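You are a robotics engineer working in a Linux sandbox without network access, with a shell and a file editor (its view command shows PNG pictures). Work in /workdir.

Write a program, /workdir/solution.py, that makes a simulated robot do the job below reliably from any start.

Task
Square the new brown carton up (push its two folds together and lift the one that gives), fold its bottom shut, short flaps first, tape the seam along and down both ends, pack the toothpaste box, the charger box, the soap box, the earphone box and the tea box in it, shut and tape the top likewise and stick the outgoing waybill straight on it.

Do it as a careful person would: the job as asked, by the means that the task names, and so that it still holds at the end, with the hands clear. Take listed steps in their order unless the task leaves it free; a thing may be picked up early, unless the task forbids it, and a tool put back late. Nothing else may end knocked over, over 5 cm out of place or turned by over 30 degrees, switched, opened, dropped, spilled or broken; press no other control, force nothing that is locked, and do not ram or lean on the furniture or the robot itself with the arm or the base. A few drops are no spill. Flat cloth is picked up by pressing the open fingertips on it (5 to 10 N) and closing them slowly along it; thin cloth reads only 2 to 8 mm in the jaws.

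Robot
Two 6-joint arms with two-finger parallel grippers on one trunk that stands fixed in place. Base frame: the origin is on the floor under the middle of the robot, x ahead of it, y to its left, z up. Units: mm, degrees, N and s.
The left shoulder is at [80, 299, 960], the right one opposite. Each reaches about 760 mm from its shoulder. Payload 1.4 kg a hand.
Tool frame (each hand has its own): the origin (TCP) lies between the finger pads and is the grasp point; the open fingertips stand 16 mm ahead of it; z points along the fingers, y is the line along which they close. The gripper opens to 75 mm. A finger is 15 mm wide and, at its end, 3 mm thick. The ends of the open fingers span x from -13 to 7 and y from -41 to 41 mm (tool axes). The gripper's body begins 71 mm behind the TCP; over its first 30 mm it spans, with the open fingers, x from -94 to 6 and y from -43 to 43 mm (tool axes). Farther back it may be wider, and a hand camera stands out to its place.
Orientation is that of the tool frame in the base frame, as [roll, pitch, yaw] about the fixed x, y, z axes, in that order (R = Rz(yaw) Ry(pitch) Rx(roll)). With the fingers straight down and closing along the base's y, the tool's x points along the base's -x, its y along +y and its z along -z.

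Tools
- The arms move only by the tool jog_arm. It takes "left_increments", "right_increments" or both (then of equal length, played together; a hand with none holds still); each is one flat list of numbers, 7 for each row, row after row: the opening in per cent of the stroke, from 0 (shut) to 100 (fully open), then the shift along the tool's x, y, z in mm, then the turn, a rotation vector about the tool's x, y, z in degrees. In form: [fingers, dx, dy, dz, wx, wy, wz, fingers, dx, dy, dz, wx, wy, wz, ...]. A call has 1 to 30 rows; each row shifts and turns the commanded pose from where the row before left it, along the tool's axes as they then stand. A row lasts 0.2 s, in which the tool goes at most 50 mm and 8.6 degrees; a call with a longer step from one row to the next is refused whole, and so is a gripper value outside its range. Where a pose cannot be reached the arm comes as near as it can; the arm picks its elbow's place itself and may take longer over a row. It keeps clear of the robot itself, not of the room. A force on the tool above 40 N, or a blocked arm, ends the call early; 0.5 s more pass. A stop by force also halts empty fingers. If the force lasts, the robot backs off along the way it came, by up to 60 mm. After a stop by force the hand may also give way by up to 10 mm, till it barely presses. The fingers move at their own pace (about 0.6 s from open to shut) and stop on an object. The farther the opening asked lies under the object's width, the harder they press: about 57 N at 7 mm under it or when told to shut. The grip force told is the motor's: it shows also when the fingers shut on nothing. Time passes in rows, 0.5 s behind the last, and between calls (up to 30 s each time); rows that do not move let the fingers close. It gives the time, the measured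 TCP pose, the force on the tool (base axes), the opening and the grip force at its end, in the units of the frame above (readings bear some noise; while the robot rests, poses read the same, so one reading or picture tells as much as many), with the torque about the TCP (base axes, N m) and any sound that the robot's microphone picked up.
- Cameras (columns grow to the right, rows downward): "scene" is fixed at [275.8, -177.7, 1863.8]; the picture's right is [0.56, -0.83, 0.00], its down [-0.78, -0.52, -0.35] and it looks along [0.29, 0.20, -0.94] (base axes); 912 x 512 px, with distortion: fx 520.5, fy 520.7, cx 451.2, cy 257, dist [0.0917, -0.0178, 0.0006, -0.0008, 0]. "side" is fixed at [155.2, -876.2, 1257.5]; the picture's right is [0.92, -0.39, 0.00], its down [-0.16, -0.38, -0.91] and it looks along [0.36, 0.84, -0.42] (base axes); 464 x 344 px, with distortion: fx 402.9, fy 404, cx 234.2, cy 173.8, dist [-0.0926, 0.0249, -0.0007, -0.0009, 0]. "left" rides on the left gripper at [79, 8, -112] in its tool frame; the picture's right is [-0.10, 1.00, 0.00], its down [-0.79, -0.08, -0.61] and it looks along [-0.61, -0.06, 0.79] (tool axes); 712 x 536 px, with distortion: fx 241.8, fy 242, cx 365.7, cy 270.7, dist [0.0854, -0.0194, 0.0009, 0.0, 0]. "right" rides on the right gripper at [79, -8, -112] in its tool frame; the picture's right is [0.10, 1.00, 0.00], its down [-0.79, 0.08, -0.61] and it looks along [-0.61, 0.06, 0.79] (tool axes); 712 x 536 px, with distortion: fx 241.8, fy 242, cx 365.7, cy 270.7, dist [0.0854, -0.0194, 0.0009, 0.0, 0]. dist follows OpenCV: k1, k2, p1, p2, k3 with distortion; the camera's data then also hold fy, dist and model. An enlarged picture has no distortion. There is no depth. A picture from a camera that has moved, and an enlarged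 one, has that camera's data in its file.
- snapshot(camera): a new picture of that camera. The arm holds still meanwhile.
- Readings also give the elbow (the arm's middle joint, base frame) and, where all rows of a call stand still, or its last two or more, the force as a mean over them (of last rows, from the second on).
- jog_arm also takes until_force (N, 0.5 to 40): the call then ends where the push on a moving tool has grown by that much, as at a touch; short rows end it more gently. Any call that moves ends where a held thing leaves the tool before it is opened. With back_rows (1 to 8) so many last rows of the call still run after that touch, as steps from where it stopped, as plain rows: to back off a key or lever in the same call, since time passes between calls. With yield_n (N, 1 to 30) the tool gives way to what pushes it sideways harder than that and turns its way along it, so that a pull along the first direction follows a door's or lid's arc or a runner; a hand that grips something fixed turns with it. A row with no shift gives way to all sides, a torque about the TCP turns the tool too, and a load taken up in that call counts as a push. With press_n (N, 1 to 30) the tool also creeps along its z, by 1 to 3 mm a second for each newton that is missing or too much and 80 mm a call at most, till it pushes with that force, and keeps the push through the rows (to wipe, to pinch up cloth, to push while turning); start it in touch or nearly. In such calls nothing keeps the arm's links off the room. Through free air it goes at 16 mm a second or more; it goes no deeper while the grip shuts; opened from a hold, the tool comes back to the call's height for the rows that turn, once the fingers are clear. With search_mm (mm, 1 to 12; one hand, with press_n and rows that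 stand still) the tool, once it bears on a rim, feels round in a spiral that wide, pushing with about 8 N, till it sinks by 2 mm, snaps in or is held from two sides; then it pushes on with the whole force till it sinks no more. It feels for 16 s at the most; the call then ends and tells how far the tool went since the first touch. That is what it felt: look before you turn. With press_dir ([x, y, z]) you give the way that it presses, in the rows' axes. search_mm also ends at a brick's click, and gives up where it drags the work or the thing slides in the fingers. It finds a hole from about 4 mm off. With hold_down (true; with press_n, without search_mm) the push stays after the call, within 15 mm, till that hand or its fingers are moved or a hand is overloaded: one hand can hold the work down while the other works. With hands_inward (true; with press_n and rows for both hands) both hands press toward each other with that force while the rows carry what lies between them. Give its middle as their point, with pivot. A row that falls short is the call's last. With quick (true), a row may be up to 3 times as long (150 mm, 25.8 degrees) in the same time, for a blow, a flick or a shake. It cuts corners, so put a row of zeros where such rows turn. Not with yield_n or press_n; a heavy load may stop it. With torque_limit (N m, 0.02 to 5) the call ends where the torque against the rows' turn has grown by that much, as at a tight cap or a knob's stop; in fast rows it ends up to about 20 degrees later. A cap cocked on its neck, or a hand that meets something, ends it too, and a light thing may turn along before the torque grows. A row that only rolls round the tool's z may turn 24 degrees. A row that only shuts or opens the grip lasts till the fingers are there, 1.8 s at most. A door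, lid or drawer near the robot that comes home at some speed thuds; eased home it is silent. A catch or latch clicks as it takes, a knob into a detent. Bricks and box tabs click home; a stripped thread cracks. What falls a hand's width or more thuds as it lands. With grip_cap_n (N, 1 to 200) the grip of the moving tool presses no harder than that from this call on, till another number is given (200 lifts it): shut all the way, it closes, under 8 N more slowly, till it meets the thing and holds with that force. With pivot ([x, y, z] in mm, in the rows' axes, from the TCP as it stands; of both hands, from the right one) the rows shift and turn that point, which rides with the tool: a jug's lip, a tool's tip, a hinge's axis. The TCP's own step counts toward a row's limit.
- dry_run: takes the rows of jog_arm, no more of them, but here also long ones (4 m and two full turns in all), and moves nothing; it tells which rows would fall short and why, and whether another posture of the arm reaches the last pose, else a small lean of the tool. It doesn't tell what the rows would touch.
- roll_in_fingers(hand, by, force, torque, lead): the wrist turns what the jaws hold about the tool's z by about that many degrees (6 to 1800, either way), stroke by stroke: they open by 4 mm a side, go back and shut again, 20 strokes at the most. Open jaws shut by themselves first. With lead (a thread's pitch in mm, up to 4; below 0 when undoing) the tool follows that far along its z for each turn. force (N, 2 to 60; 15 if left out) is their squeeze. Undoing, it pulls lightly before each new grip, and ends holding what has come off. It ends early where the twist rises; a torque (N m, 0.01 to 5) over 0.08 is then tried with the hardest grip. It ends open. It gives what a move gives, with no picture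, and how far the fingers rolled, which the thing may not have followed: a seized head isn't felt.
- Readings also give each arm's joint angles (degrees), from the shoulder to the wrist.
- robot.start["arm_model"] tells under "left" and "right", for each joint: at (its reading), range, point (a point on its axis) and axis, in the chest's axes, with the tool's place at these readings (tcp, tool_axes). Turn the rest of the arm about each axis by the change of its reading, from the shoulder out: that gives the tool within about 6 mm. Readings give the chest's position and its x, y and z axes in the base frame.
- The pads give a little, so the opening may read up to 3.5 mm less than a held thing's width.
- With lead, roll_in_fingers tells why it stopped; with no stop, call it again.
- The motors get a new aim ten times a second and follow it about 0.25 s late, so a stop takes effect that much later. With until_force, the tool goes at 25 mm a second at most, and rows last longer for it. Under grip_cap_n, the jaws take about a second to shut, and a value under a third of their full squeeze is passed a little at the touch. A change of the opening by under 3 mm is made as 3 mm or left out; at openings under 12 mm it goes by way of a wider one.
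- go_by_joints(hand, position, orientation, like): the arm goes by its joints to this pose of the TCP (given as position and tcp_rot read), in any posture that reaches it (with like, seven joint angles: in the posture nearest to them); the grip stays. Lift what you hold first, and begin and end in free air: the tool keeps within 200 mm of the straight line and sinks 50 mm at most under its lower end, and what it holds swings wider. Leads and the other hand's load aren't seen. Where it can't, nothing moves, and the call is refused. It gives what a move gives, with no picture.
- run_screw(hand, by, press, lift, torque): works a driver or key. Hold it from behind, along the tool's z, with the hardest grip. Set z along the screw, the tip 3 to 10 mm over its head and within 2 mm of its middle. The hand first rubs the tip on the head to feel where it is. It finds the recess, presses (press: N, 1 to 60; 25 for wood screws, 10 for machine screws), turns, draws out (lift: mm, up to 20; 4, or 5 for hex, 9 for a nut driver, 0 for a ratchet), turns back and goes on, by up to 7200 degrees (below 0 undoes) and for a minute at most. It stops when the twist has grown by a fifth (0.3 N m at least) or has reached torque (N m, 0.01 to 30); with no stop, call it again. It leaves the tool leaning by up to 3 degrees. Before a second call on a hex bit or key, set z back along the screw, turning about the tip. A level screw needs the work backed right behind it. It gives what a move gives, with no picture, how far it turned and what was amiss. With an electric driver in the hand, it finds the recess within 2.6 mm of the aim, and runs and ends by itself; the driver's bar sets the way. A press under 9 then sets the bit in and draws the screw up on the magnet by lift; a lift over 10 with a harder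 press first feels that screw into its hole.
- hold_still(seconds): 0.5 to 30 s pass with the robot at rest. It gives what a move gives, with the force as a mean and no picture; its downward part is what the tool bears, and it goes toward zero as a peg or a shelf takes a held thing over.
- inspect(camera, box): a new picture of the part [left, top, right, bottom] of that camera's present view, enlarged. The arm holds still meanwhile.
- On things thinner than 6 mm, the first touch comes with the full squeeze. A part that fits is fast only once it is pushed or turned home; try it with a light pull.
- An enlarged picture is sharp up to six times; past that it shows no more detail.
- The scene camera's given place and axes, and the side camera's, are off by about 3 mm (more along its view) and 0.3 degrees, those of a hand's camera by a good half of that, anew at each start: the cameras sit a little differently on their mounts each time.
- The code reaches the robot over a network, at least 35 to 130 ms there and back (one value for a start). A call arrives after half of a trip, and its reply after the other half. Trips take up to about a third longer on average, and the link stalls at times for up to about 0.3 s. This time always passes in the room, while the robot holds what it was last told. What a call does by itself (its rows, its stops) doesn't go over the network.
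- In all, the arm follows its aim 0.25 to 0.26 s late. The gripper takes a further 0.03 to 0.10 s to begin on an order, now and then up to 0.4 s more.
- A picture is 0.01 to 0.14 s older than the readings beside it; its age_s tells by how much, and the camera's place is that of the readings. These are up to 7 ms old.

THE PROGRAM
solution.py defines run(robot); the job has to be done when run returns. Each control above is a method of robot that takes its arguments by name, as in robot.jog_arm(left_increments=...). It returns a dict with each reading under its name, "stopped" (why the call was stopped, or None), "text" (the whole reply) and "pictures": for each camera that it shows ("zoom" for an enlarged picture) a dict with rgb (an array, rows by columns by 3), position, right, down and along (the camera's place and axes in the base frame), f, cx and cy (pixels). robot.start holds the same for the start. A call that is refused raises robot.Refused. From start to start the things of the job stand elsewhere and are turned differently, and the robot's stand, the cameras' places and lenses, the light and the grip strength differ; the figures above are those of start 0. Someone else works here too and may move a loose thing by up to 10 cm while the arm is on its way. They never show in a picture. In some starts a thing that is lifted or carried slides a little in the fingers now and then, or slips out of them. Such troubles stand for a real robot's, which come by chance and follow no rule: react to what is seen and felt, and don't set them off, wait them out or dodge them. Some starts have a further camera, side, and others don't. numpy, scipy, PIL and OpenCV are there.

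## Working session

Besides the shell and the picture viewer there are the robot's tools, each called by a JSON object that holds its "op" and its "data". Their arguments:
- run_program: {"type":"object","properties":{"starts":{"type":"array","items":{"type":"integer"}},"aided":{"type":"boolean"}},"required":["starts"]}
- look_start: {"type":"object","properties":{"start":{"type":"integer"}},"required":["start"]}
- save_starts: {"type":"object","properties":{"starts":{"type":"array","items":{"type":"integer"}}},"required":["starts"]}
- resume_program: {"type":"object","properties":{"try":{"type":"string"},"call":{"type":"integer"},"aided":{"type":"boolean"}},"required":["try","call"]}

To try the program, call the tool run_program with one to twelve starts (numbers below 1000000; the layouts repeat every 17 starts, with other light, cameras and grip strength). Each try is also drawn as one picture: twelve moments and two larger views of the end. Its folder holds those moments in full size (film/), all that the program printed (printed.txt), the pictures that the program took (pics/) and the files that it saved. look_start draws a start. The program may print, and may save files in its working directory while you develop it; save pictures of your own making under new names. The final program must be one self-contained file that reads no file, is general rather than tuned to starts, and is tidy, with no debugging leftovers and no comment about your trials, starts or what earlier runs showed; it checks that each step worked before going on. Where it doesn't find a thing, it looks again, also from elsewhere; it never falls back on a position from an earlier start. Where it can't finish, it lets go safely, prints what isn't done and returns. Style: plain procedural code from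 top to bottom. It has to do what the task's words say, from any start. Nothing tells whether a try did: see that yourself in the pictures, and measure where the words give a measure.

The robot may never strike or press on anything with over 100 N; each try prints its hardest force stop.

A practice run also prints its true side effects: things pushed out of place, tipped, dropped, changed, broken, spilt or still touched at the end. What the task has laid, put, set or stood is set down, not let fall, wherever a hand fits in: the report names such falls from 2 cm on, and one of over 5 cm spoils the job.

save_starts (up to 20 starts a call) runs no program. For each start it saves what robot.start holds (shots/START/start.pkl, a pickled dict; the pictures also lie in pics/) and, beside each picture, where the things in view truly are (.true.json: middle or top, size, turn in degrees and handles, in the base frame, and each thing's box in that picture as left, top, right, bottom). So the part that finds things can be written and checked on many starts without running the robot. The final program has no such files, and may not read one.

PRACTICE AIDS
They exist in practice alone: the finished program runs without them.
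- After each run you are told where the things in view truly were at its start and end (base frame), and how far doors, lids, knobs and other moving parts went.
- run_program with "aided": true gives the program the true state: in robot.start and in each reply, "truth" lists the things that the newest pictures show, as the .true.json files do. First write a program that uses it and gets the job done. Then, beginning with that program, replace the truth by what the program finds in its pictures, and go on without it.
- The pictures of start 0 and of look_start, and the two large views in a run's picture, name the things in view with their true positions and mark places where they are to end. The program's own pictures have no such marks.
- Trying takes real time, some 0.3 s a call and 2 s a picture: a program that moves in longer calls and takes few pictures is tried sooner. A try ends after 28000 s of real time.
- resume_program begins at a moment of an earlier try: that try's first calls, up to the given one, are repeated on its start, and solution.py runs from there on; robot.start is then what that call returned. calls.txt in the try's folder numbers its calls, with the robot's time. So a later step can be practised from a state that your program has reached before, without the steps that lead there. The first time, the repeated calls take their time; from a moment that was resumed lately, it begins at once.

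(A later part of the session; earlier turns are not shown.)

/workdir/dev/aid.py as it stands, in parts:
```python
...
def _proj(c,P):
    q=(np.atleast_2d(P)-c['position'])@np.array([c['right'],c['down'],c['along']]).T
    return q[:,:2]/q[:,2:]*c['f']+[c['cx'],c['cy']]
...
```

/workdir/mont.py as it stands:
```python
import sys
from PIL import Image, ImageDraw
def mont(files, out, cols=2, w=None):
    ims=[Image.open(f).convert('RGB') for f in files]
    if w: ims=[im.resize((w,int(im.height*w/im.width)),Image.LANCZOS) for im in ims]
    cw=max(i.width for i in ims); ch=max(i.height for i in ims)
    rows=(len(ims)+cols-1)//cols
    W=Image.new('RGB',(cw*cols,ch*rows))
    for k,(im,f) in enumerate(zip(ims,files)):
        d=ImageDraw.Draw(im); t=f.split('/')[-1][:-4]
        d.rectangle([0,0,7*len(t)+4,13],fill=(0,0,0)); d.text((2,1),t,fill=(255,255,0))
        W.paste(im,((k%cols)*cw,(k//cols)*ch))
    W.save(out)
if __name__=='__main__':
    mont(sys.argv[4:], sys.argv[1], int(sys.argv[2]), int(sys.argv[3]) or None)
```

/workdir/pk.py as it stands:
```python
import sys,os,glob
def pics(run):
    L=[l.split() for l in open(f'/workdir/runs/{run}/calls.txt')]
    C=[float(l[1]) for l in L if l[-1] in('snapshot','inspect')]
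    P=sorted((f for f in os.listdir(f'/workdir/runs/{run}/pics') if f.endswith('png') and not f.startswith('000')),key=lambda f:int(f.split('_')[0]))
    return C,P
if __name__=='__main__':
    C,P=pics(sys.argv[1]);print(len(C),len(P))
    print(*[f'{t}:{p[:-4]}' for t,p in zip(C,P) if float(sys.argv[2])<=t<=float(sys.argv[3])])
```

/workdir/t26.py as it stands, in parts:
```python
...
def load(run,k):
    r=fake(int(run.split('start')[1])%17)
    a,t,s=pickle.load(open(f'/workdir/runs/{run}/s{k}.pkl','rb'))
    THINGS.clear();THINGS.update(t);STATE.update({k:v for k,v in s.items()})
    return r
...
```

```bash
cd /workdir && cat src/i_pick.py src/j_tape.py
```

```text
# ---------------------------------------------------------------- picking and placing

def end_for_end(T):
    return T @ pose(np.zeros(3), rot(Z, 180))


def change(A, B):
    return np.linalg.norm(B[:2, 3] - A[:2, 3]) + abs(wrap(heading(B[:3, 0]) - heading(A[:3, 0])))


def search_near(name, views):
    """Looks for a thing round its known place. Tells how well it is seen, and where."""
    old = THINGS[name]
    if name in BOXES:
        T = match_print(name, views[0], old, 130, range(0, 360, 6), 2)[1]
        match, T = match_print(name, views[0], T, 4, range(-4, 5), 0.8)
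        score, T = match - 0.25, T if T[:3, 0] @ old[:3, 0] > 0 else end_for_end(T)
    else:
        score, T = search(name, views, old[:2, 3], (130, 130), heading(old[:3, 0]) + np.arange(-48, 49, 12))
    debug('  near', name, round(score, 2), (T[:2, 3] - old[:2, 3]).round(), round(wrap(heading(T[:3, 0]) - heading(old[:3, 0]))))
    return score, T


def find_thing(name, hand):
    """Finds a thing exactly with a hand's camera. While it is not seen, searches the whole table and looks from elsewhere."""
    for choice in range(4):
        middle = corners(bulk(name, THINGS[name])).mean((0, 1))
        views = look_from(hand, middle, (260, 300, 340), surroundings(), choice)
        score, T = search_near(name, views) if views else (0, None)
        if score > 0.44 - 0.04 * choice or score > 0.35 and change(THINGS[name], T) < 18:
            THINGS[name] = T
            return
        park(hand)
        views.append(look('scene'))
        look_round(views, surroundings())
        THINGS[name] = search_table(name, views)[1]
    fail(f'the {name} is not to be seen')


def held_balls(name, grip):
    """Balls, in the tool's frame, that fill a thing held thus."""
    balls = []
    for middle, _, half in bulk(name, np.eye(4)):
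        radius = min(half[1], half[2]) + 2
        counts = np.ceil(half[:2] / radius).astype(int)
        xs, ys = (np.linspace(-1, 1, count) * max(side - radius, 0) for count, side in zip(counts, half))
        balls += [(*xf(inv(grip), middle + [x, y, 0]), radius) for x in xs for y in ys]
    return np.array(balls)


def holds(hand, name):
    return abs(finger_gap(hand) + 0.5 - SHAPES[name][0]['size'][1]) < 6


def looks_alike(name, earlier, view):
    """Tells whether two close pictures agree, as far as they show it, on the pattern of a thing's top where it should lie."""
    patterns = []
    for seen, rim_width in ((earlier, 6), (view, 12)):
        rows = []
        for part in SHAPES[name][:2]:
            reach = [np.arange(-size // 2 - rim_width, size // 2 + rim_width) for size in (part['size'][0], max(SHAPES[name][-1]['size'][1], part['size'][1]))]
            points = grid(THINGS[name] @ shift(*part['at'], part['size'][2]), *reach)
            image, shown = sample(seen, tint(seen).transpose(1, 2, 0), points) * np.float32([2, 2, 1]), grow(unhidden(seen, points) > 0.01, -4)
            rows.append(np.dstack([(cv2.GaussianBlur(image, (0, 0), 1.5) - cv2.GaussianBlur(image, (0, 0), 5)) * shown[..., None], shown]))
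        patterns.append(rows)
    sums = sum(np.array([cv2.matchTemplate(*map(np.ascontiguousarray, pair), cv2.TM_CCORR) for pair in (
        (b[..., :3], a[..., :3]), (b[..., 3], (a[..., :3] ** 2).sum(2)), ((b[..., :3] ** 2).sum(2), a[..., 3]))]) for a, b in zip(*patterns))
    debug('  alike', np.max(sums[0] / np.sqrt(sums[1] * sums[2] + 1)).round(2), sums[1].max().round())
    return sums[1].max() < 6 or np.max(sums[0] / np.sqrt(sums[1] * sums[2] + 1)) > 0.35


def reach_round(hand, name, grip, wary):
    """Lowers the open fingers round a thing. Tells whether they got there; when wary, also whether it has stayed in its place."""
    view = look(hand)
    score, T = search_near(name, [view, look('scene')])
    if change(THINGS[name], T) < 15 and score > 0.3:
        THINGS[name] = T
    elif wary:
        return False
    for height in (48, 20, 0):
        follow(12 if height > 20 else 8, **{hand: lifted(hand, height, THINGS[name] @ grip)})
        if height < 48 and off_aim(hand)[2] > 8:
            return False
        if height != 20:
            settle(hand)
            earlier, view = view, look(hand)
            if wary and not looks_alike(name, earlier, view):
                return False
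    return True


def pick(hand, name, best_grip, opening=100):
    """Takes a thing by the grip that suits where it lies, and lifts it. Gives that grip, in the thing's frame."""
    for attempt in range(6):
        before = THINGS[name]
        find_thing(name, hand)
        wary = attempt == 0 or change(before, THINGS[name]) > 15
        grip = best_grip()
        travel(hand, lifted(hand, 85, THINGS[name] @ grip), surroundings(), opening)
        if reach_round(hand, name, grip, wary):
            fingers(5, **{hand: 0})
            debug('  gap', finger_gap(hand), off_aim(hand).round(1))
            if holds(hand, name):
                weight, centre = WEIGHTS[name]
                ARM[hand].update(held=held_balls(name, grip), weight=[(weight * Z, xf(inv(grip), centre))], load=(name, THINGS.pop(name), grip))
                follow(12, **{hand: lifted(hand, 70)})
                return grip
            fingers(4, **{hand: opening})
        debug('again pick')
        follow(15, **{hand: lifted(hand, 85, THINGS[name] @ grip)})
    return fail(f'the {name} cannot be gripped')


def let_go(hand, opening):
    ARM[hand].update(held=None, load=None, weight=[], point=TIP, trim=np.zeros(6))
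    send({hand: [command(hand, ARM[hand]['q'])] * 2})
    fingers(4, **{hand: opening})


def put(hand, name, T, grip):
    """Sets the held thing down on the table at T."""
    travel(hand, lifted(hand, 45, T @ grip), surroundings())
    settle(hand)
    follow(8, **{hand: T @ grip})
    let_go(hand, 90)
    THINGS[name] = T
    follow(15, **{hand: lifted(hand, 85)})


# ---------------------------------------------------------------- taping

ROLLER = np.array([230.0, -34, 28])
TAIL = 43      # the tape goes this far down the ends; from top and bottom it then nearly meets
TAPE_WAY = [(-160, -TAIL, 0), (-125, 0, 0), (-100, 12, 3), (-30, 12, 20), (40, 12, 35), (110, 12, 50), (137, -10, 54), (126, -TAIL, 54), (200, 15, 30)]


def gun_grip(slant, reverse):
    """On the handle, as near to the roll as the fingers' sloping backs allow."""
    along = 42 if reverse else min(42, 23 + slant)
    return pose([along, 0, 25 if reverse else 30], rot(Y, -slant) @ lean(spin=180 * reverse))


def carrying_grip(*places):
    slants = range(40, 0, -5)
    scores = rate('right', [[up @ T @ gun_grip(slant, False) for T in places for up in (np.eye(4), shift(z=85))] for slant in slants],
                  surroundings('gun'), 60)
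    return gun_grip(choose('take the gun', slants, np.minimum(scores, 12)), False)


def gun_at(s, z, tilt):
    """The gun with its roller at s along the seam and z over the lid, its handle tilted forward from upright."""
    return STATE['carton']['pose'] @ placed([s, 0, z + LID], rot(Y, tilt) @ np.array([-Z, -X, Y]).T, ROLLER)


def gun_stand():
    """A free place where the gun can be put with one grip and taken with the reverse one, which taping needs."""
    site = work_site()
    box = [block([*site[:2] - [10, 8], TABLE], site[2], [LENGTH + 50, WIDTH + 50, 320])]
    places = [pose([x, y, TABLE], rot(Z, yaw)) for x in range(220, 561, 20) for y in range(-480, -139, 20)
              for yaw in (*range(-110, -39, 10), *range(40, 111, 10))]
    scores = np.full(len(places), 20.0)
    for grip, later in ((carrying_grip(THINGS['gun']), []), (gun_grip(0, True), box), (gun_grip(20, True), box)):
        scores = np.minimum(scores, rate('right', [[T @ grip, shift(z=85) @ T @ grip] for T in places], surroundings('gun') + later, 60))
    for k in np.flatnonzero(scores > -2):
        blocks = bulk('gun', places[k])
        x, y, _ = corners(blocks).reshape(-1, 3).T
        others = box + bulk('feeder', THINGS['feeder'])
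        scores[k] = min(scores[k], apart(blocks, others), x.min() - STATE['front'] + 20, y.min() - THINGS['feeder'][1, 3] + 80)
        scores[k] += 0.1 * min(apart(blocks, box), 60)
    return choose('turn the gun', places, scores)


def move_gun(goal):
    grip = pick('right', 'gun', lambda: carrying_grip(THINGS['gun'], goal), 90)
    put('right', 'gun', goal, grip)


def take_gun():
    """Takes the gun from its stand in the reverse grip."""
    def best_grip():
        grips = [gun_grip(slant, True) for slant in range(0, 26, 5)]
        return choose('hold the gun', grips, np.minimum(
            rate('right', [[THINGS['gun'] @ grip] for grip in grips], surroundings('gun'), 60) + 15,
            rate('right', [[gun_at(*at) @ grip for at in TAPE_WAY] for grip in grips], ROOM + STATE['walls'], 22)))

    grip = pick('right', 'gun', best_grip, 90)
    ARM['right']['point'] = xf(inv(grip), ROLLER)
    return grip


def hold_seam():
    """Presses both long flaps shut with the left hand's open fingers."""
    C = STATE['carton']['pose']

    def above(tilt, height):
        return C @ placed([45, 0, LID + 5 + height], lean(180, tilt), TIP)

    tilts = (30, 35, 40, 45)
    tilt = choose('hold the seam', tilts, rate('left', [[above(t, 0), above(t, 60)] for t in tilts], surroundings('carton'), 55) + np.array(tilts) / 2)
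    travel('left', above(tilt, 60), surroundings(), 70)
    settle('left')
    if carton_moved():
        return hold_seam()
    follow(8, left=[above(tilt, 35), (above(tilt, 15), -9 * Z), (above(tilt, 0), -18 * Z)])
    STATE['carton'] = with_folds(STATE['carton'], (2, 3), 90)
    report('held')


def hold_lid(grip):
    """Moves the left hand to the lid's far edge, out of the gun's way, and holds the carton down there."""
    C = STATE['carton']['pose']
    other = as_obstacle('right', posture('right', np.array([gun_at(*at) @ grip for at in TAPE_WAY[3:]])), 22, ARM['right']['held'])
    places = [C @ placed([s, -66, LID + 3], lean(towards, tilt, spin), TIP) for s in (-20, 20, 60)
              for towards in range(60, 151, 15) for tilt in (25, 35, 45) for spin in range(-180, 180, 30)]
    T = choose('hold the lid', places, rate('left', [[T, shift(z=45) @ T] for T in places], surroundings('carton'), 0, None, other))
    follow(10, left=[ARM['left']['aim'], lifted('left', 14), lifted('left', 50, pose(40 * C[:3, 0]) @ ARM['left']['aim'])])
    travel('left', shift(z=45) @ T, surroundings(), 0)
    settle('left')
    follow(8, left=[T, (T, -14 * Z)])


def seen_grip(grip, least):
    """The grip, corrected by how far aside the scene camera sees the orange band on the gun's roll and roller."""
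    G = where('right') @ inv(grip)
    view = look('scene', xf(G, [170, 0, 28]), 140)
    facing = heading(xf(inv(G), view_pose(view)[:3, 3]) - ROLLER)
    lines = np.array([middle + radius * rot(Z, facing + angle) @ X for middle, radius in (([*SHAPES['gun'][1]['at'], 28], 54), (ROLLER, 12))
                      for angle in range(-50, 51, 10)])
    warmth = sample(view, np.clip(tint(view)[0] - tint(view)[1], 0, 1.1), xf(G, lines[:, None] + np.arange(-66, 67)[:, None] * Z))
    steps = cv2.blur(warmth[:, 4:] - warmth[:, :-4], (3, 1))
    band = np.sqrt(np.maximum(steps[:, :-48], 0) * np.maximum(-steps[:, 48:], 0)).mean(0)
    debug_gun(grip, np.argmax(band) - 40, band.max())
    if band.max() > least:
        grip = shift(z=40 - np.argmax(band)) @ grip
    return grip


def lay_tape(grip):
    """Rolls the tape up the right end, along the seam and down the left end, and cuts it. It sticks only right on the seam."""
    C = STATE['carton']['pose']

    def roll(s, z, tilt, inward=0, down=0, gain=0.7):
        force = C[:3, :3] @ [inward, 0, -down]
        ARM['right']['point'] = xf(inv(grip), ROLLER)
        follow(8, 3, right=(gun_at(s, z, tilt) @ grip, force), left=(ARM['left']['aim'], ARM['left']['force'] * Z - 0.5 * force * [1, 1, 0]))
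        trim('right', unit(force) if force.any() else None, gain)
        s, side, z = xf(inv(C) @ where('right'), ARM['right']['point'])
        debug('  roll', np.round([s, side, z - LID]), round(tilt), *debug_sounds())
        return s, z - LID

    travel('right', gun_at(-165, -TAIL, 0) @ grip, surroundings())
    settle('right')
    grip, start = seen_grip(grip, 0.08), len(STATE['heard'])
    for s, push in ((-150, 0), (-140, 0), (-125, 2), (-123, 5), (-121, 6.5), (-119, 8)):
        wall = roll(s, -TAIL, 0, push)[0]
        if push >= 5 and heard('rip', start):
            break
    else:
        fail('the tape does not stick')
    for z, push in ((-28, 5), (-14, 4), (0, 2.5), (8, 2), (14, 2), (20, 2), (26, 2)):
        s, height = roll(wall, z, 0, push, gain=0.5)
        if s > wall + 7:
            break
    s = max(s, wall + 20)
    roll(s, height, 2, gain=0)
    roll(s + 3, 15, 3, down=4, gain=0.5)
    top = roll(s + 6, 15, 4, down=8, gain=0.5)[1]
    for s in np.arange(s + 26, -29, 22):
        top = roll(s, top, (s + 115) / 5, down=8)[1]
    report('first part')
    hold_lid(grip)
    for k, s in enumerate(np.linspace(s, 95, 6)[1:]):
        grip = grip if k % 2 else seen_grip(grip, 0.18)
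        top = roll(s, top, (s + 115) / 4.3, down=8)[1]
    report('second part')
    save('edge')
    roll(108, top, 52, down=5, gain=0.5)
    roll(114, top, 52, down=1, gain=0.3)
    for s, z in ((128, 0), (138, -12), (138, -27), (129, -29)):
        roll(s, top + z, 54, gain=0.4)
    end = len(STATE['heard'])
    roll(125, top - 29, 54, -2, gain=0.4)
    wall = roll(124, top - 29, 54, -5, gain=0.4)[0]
    for z in (-39, -48, -TAIL - 10, -TAIL - 10, -TAIL - 10):
        wall, height = roll(wall, top + z, 54, -5, gain=0.6)
        if height < top - TAIL - 7:
            break
    report('far wall')
    whole = heard('rip', end) and not heard('snap', start) and height < top - TAIL
    relax('right')
    for at in ((wall + 8, height + 3, 54), (150, -35, 45), (185, -15, 35), (200, 15, 30), (200, 50, 30)):
        roll(*at, gain=0)
    follow(10, left=[ARM['left']['aim'], lifted('left', 60)])
    report('cut')
    if not whole:
        fail('the tape does not run from end to end')


def tape_seam():
    grip = take_gun()
    hold_seam()
    STATE['gun'] = grip
    save('gun')
    lay_tape(grip)
    park('left')
    put('right', 'gun', STATE['stand'], grip)
    park('right')
    find_carton(corner=3)
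    report('taped')
```

```bash
cd /workdir && sed -n '1,32p;455,480p' runs/129_start84/log.txt | cut -c1-200; python - <<'E'
import pk,json,numpy as np,cv2
from PIL import Image
import sys;sys.path.insert(0,'dev');import aid
C,P=pk.pics('129_start84');last=None
for t,p in zip(C,P):
    if 'scene' not in p:continue
    j=json.load(open(f'runs/129_start84/pics/{p[:-4]}.json'));im=np.array(Image.open(f'runs/129_start84/pics/{p}').convert('RGB'))
    c={k:np.array(v) for k,v in j.items() if k in('position','right','down','along','f','cx','cy')}
    u=aid._proj(c,[[490,-405,825],[422,-394,750]]).astype(int)
    s=tuple(int(im[b-4:b+4,a-4:a+4].min(2).mean()>130) for a,b in u)
    if s!=last:print(t,p,s)
    last=s
E
```

```text
STEP 0 find the things
survey 0.64 0.69 0.66 0.65 0.66 0.6 0.74
saved s1 at 127.0
STEP 1 lay the tape gun ready
take the gun 12 40
turn the gun 7 2089
  near gun 0.73 [-1. -2.] 0
take the gun 12 40
  near gun 0.61 [1. 0.] 0
  alike 0.8 463.0
  alike 0.86 26.0
  gap 21.8 [-1.1  1.7 -1.9]
cut short: 75 stopped in row 9 (right hand): the held thing left the tool; the commanded pose is now the measured one
again: stopped in row 9 (right hand): the held thing left the tool; the commanded pose is now the measured one
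  found [502.  32.] 89.4 4.3 [0. 0. 0. 0. 0. 0. 0. 0.] 0.95
rest th 90.0 [482  48 804] az 111 xz 38 Z [-84  -9 -54] fl [0 0 0 0] [-2  0 -1] [-2  0 -1] give 4 5
take the gun 9 10
turn the gun 7 2089
  near gun 0.67 [-8. -4.] -9
take the gun 9 40
  near gun 0.58 [ 3. -1.] 1
  alike 0.77 509.0
  alike 0.65 14.0
  gap 21.8 [16.9 -9.8  8. ]
saved s2 at 207.5
STEP 2 make room for the carton
saved s3 at 207.5
STEP 3 square the carton up
lay the carton 70 [414  10  90]
press on the carton 26 40
press on the carton 26 40
  outline 160 1.0
flap 2 49 th 91.7 [435 -69 802] az 145 xz -0 Z [  0   0 100] fl [92 90 53 90] [ 4 -7  1] [-2 -2 -5] give 55 16
flap 2 62 th 91.7 [435 -69 802] az 145 xz -0 Z [  0   0 100] fl [92 90 66 90] [ 5 -6  1] [-3 -3 -4] give 56 19
flap 2 75 th 91.7 [435 -69 802] az 145 xz -0 Z [  0   0 100] fl [92 90 83 90] [ 6 -2  0] [-3 -3 -8] give 57 25
flap 2 88 th 91.7 [435 -69 802] az 145 xz -0 Z [  0   0 100] fl [92 90 90 90] [5 1 0] [-4 -4 -2] give 57 32
  found [435. -71.] 144.6 90.3 [90. 90. 50. 54. 90. 90. 90. 90.] 0.96
rest th 91.8 [434 -68 801] az 145 xz 0 Z [  0   0 100] fl [92 88 52 53] [  4   0 -10] [-2  2  0] give 13 5
saved s19 at 2037.5
STEP 19 tape the top
  near gun 0.6 [24.  0.] -2
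hold the gun 25 5
  near gun 0.59 [ 1. -1.] 0
  alike 0.83 875.0
cut short: 41 stopped in row 3 (right hand): the force on the tool passed its limit at 46 N (the readings are from after the stop); the commanded pose is now the measured one
again: stopped in row 3 (right hand): the force on the tool passed its limit at 46 N (the readings are from after the stop); the commanded pose is now the measured one
  found [435. -71.] 144.5 91.4 [90. 90. 50. 54. 90. 90. 90. 90.] 0.99
rest th 91.8 [434 -68 801] az 145 xz 0 Z [  0   0 100] fl [92 88 52 53] [  4   0 -10] [ 5  4 -8] give 14 14
  near gun 0.51 [-1.  1.] 0
hold the gun 24 5
  near gun 0.57 [ 0. -1.] 0
  alike 0.89 845.0
  alike 0.77 535.0
  gap 22.0 [2.6 4.5 2.4]
hold the seam 63 45
  outline 160 0.78
held th 91.8 [434 -68 801] az 145 xz 0 Z [  0   0 100] fl [92 90 90 89] [-9  8 -8] [-3 11 -2] give 125 34
saved gun at 2111.7
3.8 003_scene.png (1, 0)
137.5 093_scene.png (0, 0)
160.3 114_scene.png (1, 0)
172.7 123_scene.png (0, 0)
221.4 163_scene.png (1, 0)
223.4 166_scene.png (1, 1)
232.2 172_scene.png (1, 0)
349.8 251_scene.png (0, 0)
353.1 254_scene.png (1, 1)
363.4 261_scene.png (1, 0)
388.1 280_scene.png (0, 0)
399.3 288_scene.png (1, 0)
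417.5 305_scene.png (0, 0)
461.1 347_scene.png (1, 0)
483.3 364_scene.png (0, 0)
484.7 367_scene.png (1, 0)
543.5 425_scene.png (0, 0)
569.6 462_scene.png (1, 0)
659.8 529_scene.png (0, 0)
677.6 544_scene.png (1, 0)
751.9 599_scene.png (0, 0)
766.3 614_scene.png (1, 0)
776.7 622_scene.png (0, 0)
802.4 651_scene.png (1, 0)
1867.5 1473_scene.png (0, 0)
1909.6 1514_scene.png (1, 0)
2012.1 1610_scene.png (0, 0)
2037.9 1630_scene.png (1, 0)
2111.8 1689_scene.png (0, 0)
2126.9 1698_scene.png (0, 1)
2224.6 1774_scene.png (0, 0)
2373.2 1884_scene.png (0, 1)
```

```bash
cd /workdir && python pk.py 129_start84 2036 2130; python pk.py 129_start84 127 210; sed -n '/^STEP 8/,/^STEP 9/p' runs/129_start84/log.txt | grep -v roll | cut -c1-150
```

```text
661 661
2037.6:1629_zoom 2037.9:1630_scene 2038.1:1631_side 2042.2:1634_right 2047.2:1637_right 2047.4:1638_scene 2054.1:1645_right 2068.4:1655_zoom 2068.7:1656_scene 2068.9:1657_side 2072.9:1660_right 2083.4:1664_right 2083.6:1665_scene 2090.4:1672_right 2098.0:1680_right 2108.2:1687_zoom 2111.8:1689_scene 2111.9:1690_side 2126.7:1697_zoom 2126.9:1698_scene 2127.1:1699_side
661 661
132.4:089_right 137.4:092_right 137.5:093_scene 140.9:096_right 145.0:101_right 160.1:113_zoom 160.3:114_scene 160.5:115_side 166.1:118_right 172.6:122_right 172.7:123_scene 179.6:130_right 187.2:139_right
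STEP 8 tape the bottom
  near gun 0.61 [-0. -7.] 0
hold the gun 34 2
  near gun 0.58 [ 0. -1.] 0
  alike 0.94 666.0
  alike 0.87 523.0
  gap 22.1 [1.9 3.2 1.3]
hold the seam 70 45
  outline 160 0.79
held th 88.0 [419 -55 875] az 147 xz 0 Z [  0   0 100] fl [91 90 90 90] [ -7   6 -10] [ -2  -3 -17] give 118 26
saved gun at 626.5
first part th 88.2 [418 -56 875] az 147 xz 0 Z [  0   0 100] fl [91 91 90 90] [-6  5 -9] [-1 -1  0] give 119 40
hold the lid 43 713
second part th 88.1 [418 -56 875] az 147 xz -0 Z [  0   0 100] fl [91 91 90 90] [1 2 0] [ 2 -1 -1] give 76 37
saved edge at 683.8
far wall th 88.2 [419 -56 875] az 147 xz 0 Z [  0   0 100] fl [91 90 90 90] [ 0  2 -1] [-1 -1  1] give 85 30
cut th 88.1 [419 -56 875] az 147 xz 0 Z [  0   0 100] fl [91 90 90 90] [0 0 0] [-3  0 -8] give 10 29
  found [424. -62.] 146.5 91.1 [90. 90. 90. 90.  0.  0.  0.  0.] 0.92
taped th 88.1 [419 -56 875] az 147 xz 1 Z [  1   0 100] fl [91 90 90 90] [3 0 0] [1 1 0] give 8 5
saved s9 at 736.7
STEP 9 lay the carton on its side
```

```bash
cd /workdir && P=runs/129_start84/pics; python mont.py view/m.png 3 600 $P/1637_right.png $P/1645_right.png $P/1660_right.png $P/1672_right.png $P/1680_right.png $P/1638_scene.png $P/1656_scene.png $P/1689_scene.png $P/1698_scene.png
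```

```text
(no output)
```

View /workdir/view/m.png

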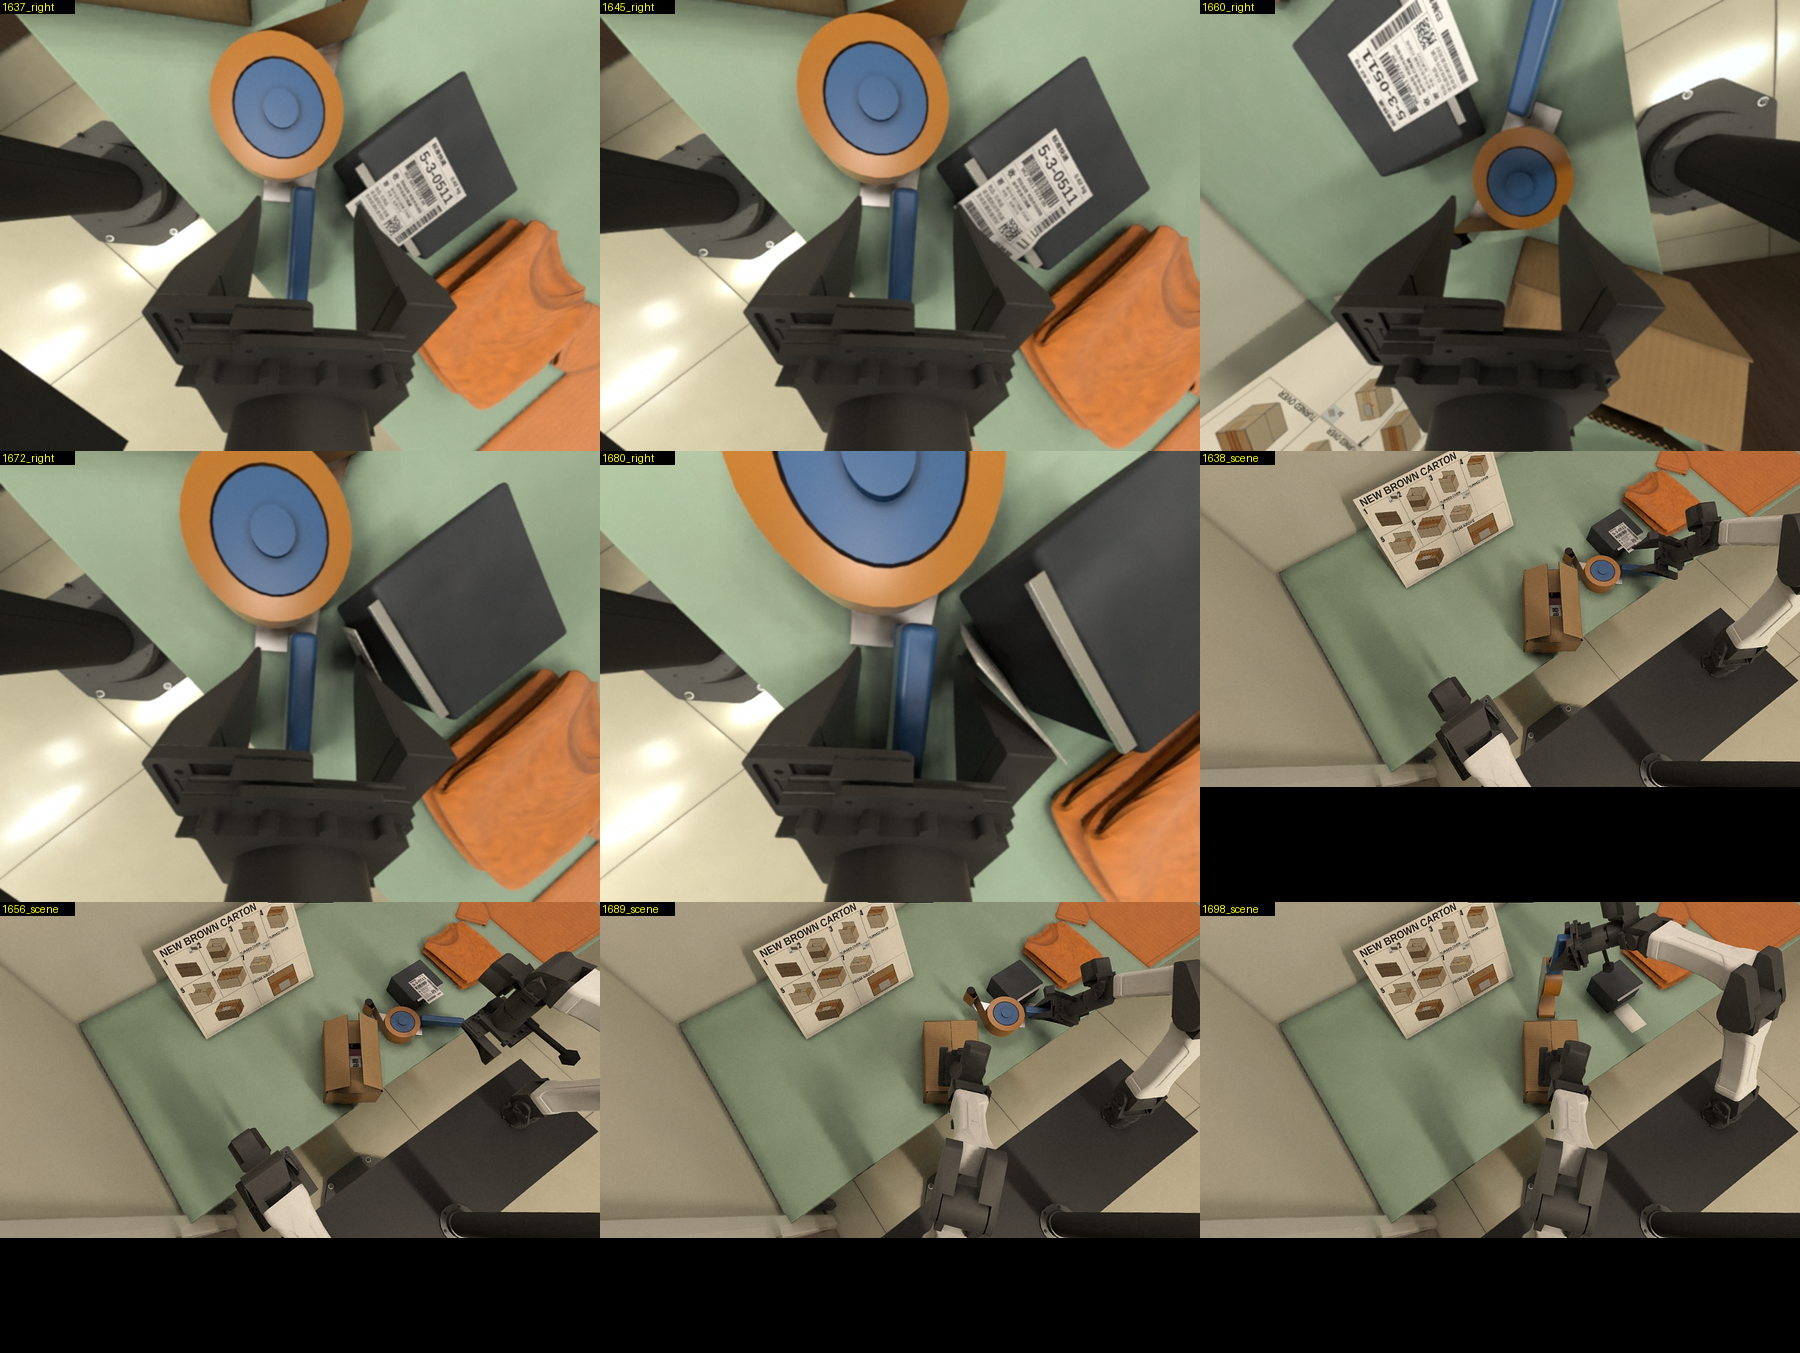

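```bash
cd /workdir && for f in runs/12[39]_start*/log.txt; do echo -n "${f:5:11} "; for k in 8 19 20; do sed -n "/^STEP $k /,\$p" $f | grep -m1 'near gun' | cut -c11- | tr '\n' ' '; done; echo; done; cat dev/fake.py; cat t24.py
```

```text
123_start61  0.63 [-1. -0.] -2  0.62 [ 6. -6.] 0  0.63 [-5. -5.] -1 
123_start62  0.58 [6. 1.] 0  0.62 [4. 0.] -1 
123_start69  0.64 [-3.  1.] -2  0.64 [24.  1.] -1  0.59 [ 5. -2.] 0 
123_start70  0.59 [0. 3.] 0  0.58 [-2. -2.] -1  0.59 [-3. -1.] -1 
123_start74  0.63 [-4. -4.] 0  0.62 [-0.  0.] 0  0.61 [-1. -1.] 0 
123_start75  0.52 [ 1. -6.] -1  0.52 [ 0. -1.] -1  0.51 [2. 1.] -2 
123_start76  0.59 [ -2. -10.] -1  0.59 [ 1. -4.] -1  0.6 [-2. -4.] -1 
123_start77  0.66 [ 2. -3.] -1  0.65 [ 1. -9.] 0  0.68 [ 3. -1.] -1 
129_start82  0.63 [-3.  2.] 0  0.59 [-3. -4.] 0  0.58 [ 1. -0.] 0 
129_start83  0.55 [0. 7.] 0  0.55 [  1. -11.] 0  0.54 [ 4. -5.] 1 
129_start84  0.61 [-0. -7.] 0  0.6 [24.  0.] -2  0.62 [6. 6.] -1 
129_start85  0.61 [  2. -12.] 0  0.61 [-1. -2.] 0  0.64 [5. 7.] 0 
129_start86  0.57 [-4. -1.] -2  0.59 [ 3. -3.] -1  0.58 [ 1. -1.] -1 
129_start87  0.65 [-2.  2.] -1  0.58 [ 0. -1.] -1  0.52 [8. 2.] 6 
129_start88  0.63 [ 1. -4.] 0  0.64 [ 0. -3.] -2  0.6 [ 2. -1.] -2 
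129_start89  0.62 [12. -2.] 0  0.61 [-4. -0.] -2  0.63 [5. 4.] -1 
from off import *
import copy
LAY=pickle.load(open('/workdir/dev/layouts.pkl','rb'))
GUNS={}
class Fake:
    class Refused(Exception):pass
    def __init__(s):
        s.T={h:PARKED[h].copy() for h in HANDS};s.gap={h:75. for h in HANDS};s.t=0;s.n=0;s.width={h:2.6 for h in HANDS};s.start=s.reply()
    def reply(s):
        r=dict(stopped=None,text='',clock=s.t)
        for h in HANDS:
            T=links(h,ARM[h]['q'])[1] if h in ARM and s.n else s.T[h]
            r.update({h+'_position':T[:3,3],h+'_tcp_rot':Rotation.from_matrix(T[:3,:3]).as_euler('xyz',degrees=True),h+'_finger_gap':s.gap[h],h+'_contact_force':np.zeros(3),h+'_grip_force':0})
        return r
    def jog_arm(s,**k):
        s.n+=1
        for h in HANDS:
            if h+'_increments' in k:
                r=np.reshape(k[h+'_increments'],(-1,7));s.gap[h]=max(r[-1,0]*.75,s.width[h]);n=len(r)
        s.t+=.2*n+.6;return s.reply()
    def hold_still(s,seconds):s.t+=seconds;return s.reply()
def fake(layout):
    STATE.clear();ARM.clear();THINGS.clear();r=Fake();begin(r);L=copy.deepcopy(LAY[layout])
    THINGS.update(L['things']);STATE.update(walls=L['walls'],front=L['front'],left=L['left'],carton=flat_carton(*L['flat']))
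    if 'gun' not in THINGS:THINGS['gun']=pose([L['front']+60,L['flat'][1]-300,TABLE])
    lib.report=lambda tag:None;lib.save=lambda n:0;lib.print=lambda *a:None
    lib.find_carton=lambda *a,**k:0
    lib.carton_moved=lambda:False
    def ft(name,hand):r.width[hand]=SHAPES[name][0]['size'][1]-1.5
    lib.find_thing=ft
    def lg(hand,o,f=lib.__dict__.setdefault('_let_go',lib.let_go)):r.width[hand]=2.6;f(hand,o)
    lib.let_go=lg
    lib.search_near=lambda n,v:(1,THINGS[n])
    lib.looks_alike=lambda *a:1
    lib.touch_down=lambda **p:(follow(**p),{h:0 for h in p})[1]
    lib.look=lambda *a,**k:None
    lib.seen_grip=lambda g,l:g
    lib.see_label=lambda v,T,l:T
    lib.heard=lambda s,n:s=='rip'
    LOG.clear();lib.choose=quiet_choose
    return r
LOG=[]
def quiet_choose(what,options,scores):
    b=int(np.argmax(scores));LOG.append(f'{what.split()[0]}:{scores[b]:.0f}')
    if scores[b]<-2:fail('no room to '+what)
    return options[b]
import sys; sys.path.insert(0,'/workdir/dev')
from fake import *
import traceback
for L in map(int,sys.argv[1:]):
    r=fake(L);out=[]
    lib.width=None
    def sq():
        slide_flat_carton()
        push_folds_together(21,38)
        F=left_fold();STATE['carton']=set_down({**STATE['carton'],'corner':45},xf(F,[0,-60-(LENGTH+WIDTH*cos(45))/2,0]),STATE['carton']['pose'][:3,:3])
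        bend_past_square();STATE['carton']['corner']=88
    for k,(name,f,*a) in enumerate(STEPS):
        if k==0: continue
        if k==3: f=sq
        t=time.process_time();LOG.clear()
        try: f(*a)
        except RuntimeError as e: out.append(f'{k}:FAIL {e} {LOG}');break
        except Exception: out.append(traceback.format_exc()[-600:]);break
        low=[l for l in LOG if int(l.split(':')[1])<3 and not l.startswith('enter')]
        if any(l.startswith("drag") for l in LOG):out.append(str(LOG))
        if low or (k==2 and LOG):out.append(f'{k}:{low}'+('*' if k==2 else ''))

    print(L,round(r.t),*out,flush=True)
```

```bash
cd /workdir && cat src/k_pack.py; sed -n '225,345p' runs/129_start84/log.txt | grep -v 'alike\|near\|outline\|^rest' | cut -c1-170
```

```text
# ---------------------------------------------------------------- packing

# Where each box goes: along the carton, across it, and how high above its floor. The left short flap keeps room to be bent in.
SLOTS = {'toothpaste box': (-20, -37, 0), 'charger box': (7, 31, 0), 'soap box': (-65, 31, 0),
         'earphone box': (-56, 34, 30), 'tea box': (-20, -33, 34)}
PACKING_LEAN = 12


def box_grip(name, along, slant, spin, roll=0):
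    """Across a box, in its frame. Rolled fingers go as deep as the table lets the lower one."""
    height = SHAPES[name][0]['size'][2]
    return placed([along, 0, max(height - 27 + abs(slant) / 3, 3 + 35 * abs(sin(roll)) + 8 * abs(sin(slant)))],
                  rot(X, roll) @ rot(Y, -slant) @ lean(spin=spin), TIP)


def in_slot(name):
    """The box as it is set down in the carton, leaning towards the middle, where the hand has room."""
    s, y, z = SLOTS[name]
    lift = SHAPES[name][0]['size'][1] / 2 * sin(PACKING_LEAN)
    return STATE['carton']['pose'] @ pose([s, y, z + lift - HALF_HEIGHT[0]], rot(X, PACKING_LEAN * np.sign(y)))


def packing_grips(name):
    """The grips on a box, and how much room each leaves the hand in the carton."""
    length, width, _ = SHAPES[name][0]['size']
    grips = np.array([box_grip(name, along, slant, spin) for along in np.linspace(-1, 1, 11) * min(length / 2 - (5.5 if SLOTS[name][0] > 0 else 9), 32)
                      for slant in np.arange(-22.5, 23, 2.5) for spin in (0, 180)])
    ways = [[in_slot(name) @ grip, shift(z=25) @ in_slot(name) @ grip] for grip in grips]
    return grips, rate('left', ways, ROOM + panels(STATE['carton'])[:8], width + 8) - np.abs(grips[:, 0, 3]) / 20


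def taking(name, T, grips):
    """How well the left hand gets at a box that lies at T with each of these grips, from either end."""
    return np.array([rate('left', [[end @ grip, lifted('left', 60, end @ grip)] for grip in grips], surroundings(name), 75)
                     for end in (T, end_for_end(T))])


def best_of(what, name, grips, scores):
    """The best grip on a box; the box's known pose is turned end for end where that suits it."""
    both = overall(taking(name, THINGS[name], grips), scores)
    end, k = choose(what, list(np.ndindex(both.shape)), both.ravel())
    THINGS[name] = end_for_end(THINGS[name]) if end else THINGS[name]
    return grips[k]


def drag_nearer(name, grips):
    """Presses on a box that the fingers cannot get round, and drags it to where they can."""
    find_thing(name, 'left')
    T = THINGS[name]
    top = xf(T, [0, 0, SHAPES[name][0]['size'][2]])
    away = heading(top - JOINTS['left'][0][0])
    others = [part for other, at in THINGS.items() if other != name for part in bulk(other, at)] + [footprint(STATE['carton'])]
    moves = [pose(-far * rot(Z, away + aside) @ X) for far in (45, 80) for aside in range(-180, 180, 24)]
    move = choose('drag a box', moves, [40 + overall(taking(name, move @ T, grips[::3]).max(), 10 + apart(
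        bulk(name, move @ T) + bulk(name, blend(T, move @ T, 0.5)), others)) for move in moves])
    presses = [placed(top, lean(away + aside, tilt, spin), TIP) for aside in (-20, 0, 20) for tilt in range(0, 71, 10) for spin in (-90, 0, 90)]
    press = choose('press on a box', presses, overall(rate('left', [[shift(z=25) @ P, P, move @ P] for P in presses], surroundings(name), 0))
                   - [4 * P[2, 2] for P in presses])
    travel('left', shift(z=25) @ press, surroundings(), 0)
    settle('left')
    follow(6, left=(shift(z=-8) @ press, -5 * Z))
    press = shift(z=min(off_aim('left')[2] - 8, 6)) @ press
    follow(8, left=[(press, -5 * Z), (move @ press, 2.5 * unit(move[:3, 3]) - 5 * Z), move @ press, lifted('left', 30, move @ press)])
    THINGS[name] = move @ T
    find_thing(name, 'left')


def bring_near(name):
    """Moves a box that lies awkwardly to a free place from which it can be packed."""
    options = [(slant, spin, roll) for slant in range(-60, 61, 10) for spin in (0, 180) for roll in range(-12, 13, 4)]
    grips = np.array([box_grip(name, 0, *option) for option in options])
    for _ in range(3):
        if taking(name, THINGS[name], grips).max() < 4:
            drag_nearer(name, grips)
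    grip = pick('left', name, lambda: best_of('fetch a box', name, grips, [12 - abs(roll) / 3 - abs(slant) / 30 for slant, _, roll in options]))
    slant, spin, roll = options[int(np.argmin(np.abs(grips - grip).sum((1, 2))))]
    level = box_grip(name, 0, slant, spin, roll / 2)
    grips, scores = packing_grips(name)
    places = [pose([x, y, TABLE], rot(Z, yaw)) for x in range(int(STATE['front']) + 45, 581, 25)
              for y in range(220, int(STATE['left']) - 55, 25) for yaw in range(0, 360, 30)]
    fits = rate('left', [[T @ level, lifted('left', 60, T @ level), T @ grips[np.argmax(scores)]] for T in places], surroundings(), 75)
    for k in np.flatnonzero(fits > -2):
        blocks = bulk(name, places[k])
        edge = corners(blocks)[..., 0].min() - STATE['front']
        fits[k] = overall(fits[k], room_for(blocks) - 12, apart(blocks, working_room() + [footprint(STATE['carton'])]), edge)
    put('left', name, choose('put a box down', places, fits), level)
    park('left')


def clear_room():
    for name in BOXES:
        if apart(bulk(name, THINGS[name]), working_room()) < -8:
            bring_near(name)


def way_in(low, gap):
    """Poses, from above the flaps down to this one, that keep the hand and the box clear of the carton."""
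    C, way = STATE['carton']['pose'], [low]
    steps = [(tilt, along) for tilt in range(0, 16, 3) for along in range(-18, 19, 6)]
    for rise in (30, 35, 35, 35, 35, 40):
        body = xf(way[-1], [0, 0, -100])
        tries = np.array([placed(body + C[:3, :3] @ [along, 0, rise], rot(C[:3, 1], tilt) @ way[-1][:3, :3], [0, 0, -100]) for tilt, along in steps])
        scores = np.minimum(rate('left', tries[:, None], ROOM + panels(STATE['carton'])[:8], gap, ARM['left']['held']), 16)
        way.append(choose('enter the carton', tries, scores - [tilt / 6 + abs(along) / 12 for tilt, along in steps]))
    return way[::-1]


def lower_in(way):
    """Lowers the held box along its way. While it or the hand comes to rest on something too high, tries again a little aside."""
    for k, aside in enumerate((0 * X, 7 * X, -7 * X, 6 * Y, -6 * Y, 0 * X)):
        poses = list(pose(STATE['carton']['pose'][:3, :3] @ aside) @ way)
        for stations in (poses[1:3], poses[3:5], poses[5:6])[k > 0:]:
            follow(10, 4, left=stations)
            if off_aim('left')[2] < 12:
                settle('left', within=2.5)
        follow(6, left=poses[-1])
        report('in')
        if off_aim('left')[2] < 12 + 6 * k:
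            return poses
        debug('again lower')
        relax('left')
        follow(10, 4, left=poses[:1:-1])
    return fail('a box does not go into the carton')


def shove_on(y):
    """Pushes the box that has just been set down on to the left, where the hand has no room to bring it.

    It slides only if its far end already lies on the left bottom flap, whose edge makes a step in the floor.
    """
    way = [STATE['carton']['pose'] @ placed([s, y, z - HALF_HEIGHT[0]], rot(X, 14) @ rot(Y, -slant) @ lean(spin=180), TIP)
           for s, z, slant in ((-32, 54, -14), (-58, 52, -27), (-58, 18, -27), (-42, 18, -18), (-26, 18, -9))]
    follow(8, 4, left=way[0])
    follow(8, 4, {'left': 33}, left=way[1])
    settle('left', within=2.5)
    follow(8, 4, left=way[2:])
    trim('left', gain=0.7, turning=False)
    follow(left=way[-1])
    report('shoved')
    relax('left')
    follow(8, 4, left=[way[3], way[0]])


def pack_box(name):
    if name not in THINGS:
        return
    grips, scores = packing_grips(name)
    find_thing(name, 'left')
    if np.minimum(taking(name, THINGS[name], grips), scores).max() < min(8, scores.max() - 2):
        bring_near(name)
    grip = pick('left', name, lambda: best_of('pack a box', name, grips, scores))
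    gap = SHAPES[name][0]['size'][1] + 9
    way = way_in(in_slot(name) @ grip, gap)
    travel('left', way[0], surroundings())
    settle('left')
    report('above')
    way = lower_in(way)
    let_go('left', gap / 0.75)
    if name == 'charger box':
        shove_on(SLOTS[name][1])
    follow(10, 4, left=way[-2 - (name == 'charger box')::-1])
    report('out')
    withdraw()
    debug_inside()
saved s11 at 832.9
STEP 11 pack the toothpaste box
pack a box 7 (1, 39)
again pick
pack a box 8 (0, 121)
  gap 39.5 [-0.5  1.  -1.5]
above th 91.8 [419 -51 802] az 142 xz -0 Z [  0   0 100] fl [1 0 1 0] [-3  2  1] [-4  1 -1] give 5 2
in th 91.8 [418 -51 803] az 142 xz 0 Z [  0   0 100] fl [1 0 1 0] [ 2 -2 14] [-4  1 -1] give 14 2
again lower
in th 91.8 [418 -51 803] az 142 xz 0 Z [  0   0 100] fl [1 0 1 0] [ 1 -2 11] [-4  1 -1] give 13 2
out th 91.8 [418 -51 802] az 142 xz 0 Z [  0   0 100] fl [0 0 1 0] [ 2 -3 -7] [-4  1 -1] give 12 2
  found [419. -53.] 141.0 91.8 [ 0.  0.  0.  0. 90. 90. 90. 90.] 0.96
inside ('too', [-16, -37, 19], -1, 0)
saved s12 at 937.2
STEP 12 pack the charger box
pack a box 4 (1, 9)
  gap 51.4 [ 0.1 -0.1 -0.6]
above th 91.8 [418 -51 803] az 142 xz -0 Z [  0   0 100] fl [0 0 1 0] [0 1 4] [-5  1 -1] give 14 1
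in th 91.8 [418 -51 803] az 141 xz -0 Z [  0   0 100] fl [0 0 1 0] [-2  2  4] [-5  1 -1] give 1 1
again: the left arm cannot reach [418. -87. 790.]
  found [421. -53.] 140.7 93.5 [ 0.  0.  0.  0. 90. 90. 90. 90.] 0.92
saved s13 at 1010.4
STEP 13 pack the soap box
fetch a box 14 (1, 87)
  gap 51.5 [-2.2 -1.1 -1.4]
put a box down 30 201
pack a box 7 (0, 387)
  gap 51.5 [2.1 0.5 0. ]
above th 91.8 [418 -50 802] az 141 xz 0 Z [  0   0 100] fl [-1 -2  1  0] [0 0 6] [-5  1 -1] give 5 0
in th 91.8 [433 -64 803] az 142 xz 1 Z [  0   0 100] fl [-1 -1  1  0] [ 16 -18  39] [-5  1 -1] give 17 0
again lower
in th 91.8 [420 -55 803] az 141 xz 0 Z [  0   0 100] fl [-1 -1  1  0] [ 3 -3 33] [-6  1 -1] give 79 0
again lower
again: the left arm cannot reach [431. -95. 850.]
  found [423. -58.] 140.3 93.6 [ 0.  0.  0.  0. 90. 90. 90. 90.] 0.95
pack a box 6 (1, 305)
  gap 51.5 [-0.8 -1.3  0.7]
above th 91.8 [420 -55 803] az 141 xz 0 Z [  1   1 100] fl [-1 -1  1  0] [ 0  0 -5] [-6  2 -1] give 8 0
in th 91.8 [424 -58 803] az 141 xz 0 Z [  0   0 100] fl [-1 -1  1  0] [ 3 -3 33] [-6  2 -1] give 69 0
again lower
in th 91.8 [424 -58 803] az 141 xz 1 Z [  1   0 100] fl [-1 -1  1  0] [ 5 -5 34] [-6  2 -1] give 40 0
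again lower
in th 91.8 [426 -60 803] az 141 xz 0 Z [  0   0 100] fl [-1 -1  1  0] [ 1 -1 34] [-6  2 -1] give 39 0
again lower
in th 91.8 [426 -60 803] az 141 xz 0 Z [  0   0 100] fl [-1 -1  1  0] [ 6 -5 34] [-6  2 -1] give 40 0
again lower
in th 91.8 [426 -60 803] az 141 xz 0 Z [  0   0 100] fl [-1 -1  1  0] [ 6 -4 33] [-6  2  0] give 39 0
out th 91.8 [426 -60 803] az 141 xz -0 Z [  0   0 100] fl [-2 -1  1  0] [-3  0 19] [-6  2  0] give 22 0
  found [429. -64.] 140.8 93.6 [ 0.  0.  0.  0. 90. 90. 90. 90.] 0.96
inside ('too', [-15, -38, 19], -1, 0) ('cha', [0, 26, 16], 2, 3) ('soa', [-68, 19, 33], 2, 27)
saved s14 at 1276.6
STEP 14 pack the earphone box
fetch a box 11 (0, 157)
again pick
fetch a box 10 (0, 158)
  gap 48.3 [-1.   0.4  0.9]
put a box down 24 987
pack a box 8 (1, 269)
  gap 48.2 [-1.4  0.5 -0.4]
above th 91.8 [426 -60 803] az 141 xz -0 Z [  0   0 100] fl [-2 -1  1  0] [0 1 1] [-6  2  0] give 8 0
in th 91.8 [426 -60 803] az 141 xz -0 Z [  0   0 100] fl [-2 -2  1  0] [ 2 -1 34] [-6  2  0] give 67 0
again lower
in th 91.8 [426 -60 803] az 141 xz -0 Z [  0   0 100] fl [-2 -2  1  0] [ 6 -6 36] [-6  2  0] give 42 0
again lower
again: the left arm cannot reach [ 444. -115.  843.]
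  found [429. -64.] 140.8 93.7 [ 0.  0.  0.  0. 90. 90. 90. 90.] 0.96
pack a box 8 (1, 269)
again pick
pack a box 6 (1, 267)
  gap 48.0 [ 0.8 -0.4 -0.6]
above th 91.8 [426 -60 802] az 141 xz -0 Z [  0   0 100] fl [-1 -2  1  0] [ 1 -1 -1] [-6  2  0] give 5 0
in th 91.8 [426 -60 803] az 141 xz -0 Z [  0   0 100] fl [-1 -2  1  0] [ 7 -7 33] [-6  2  0] give 46 0
again lower
in th 91.8 [426 -60 803] az 141 xz -0 Z [  0   0 100] fl [-1 -1  1  0] [ 9 -9 33] [-6  2  0] give 48 0
```

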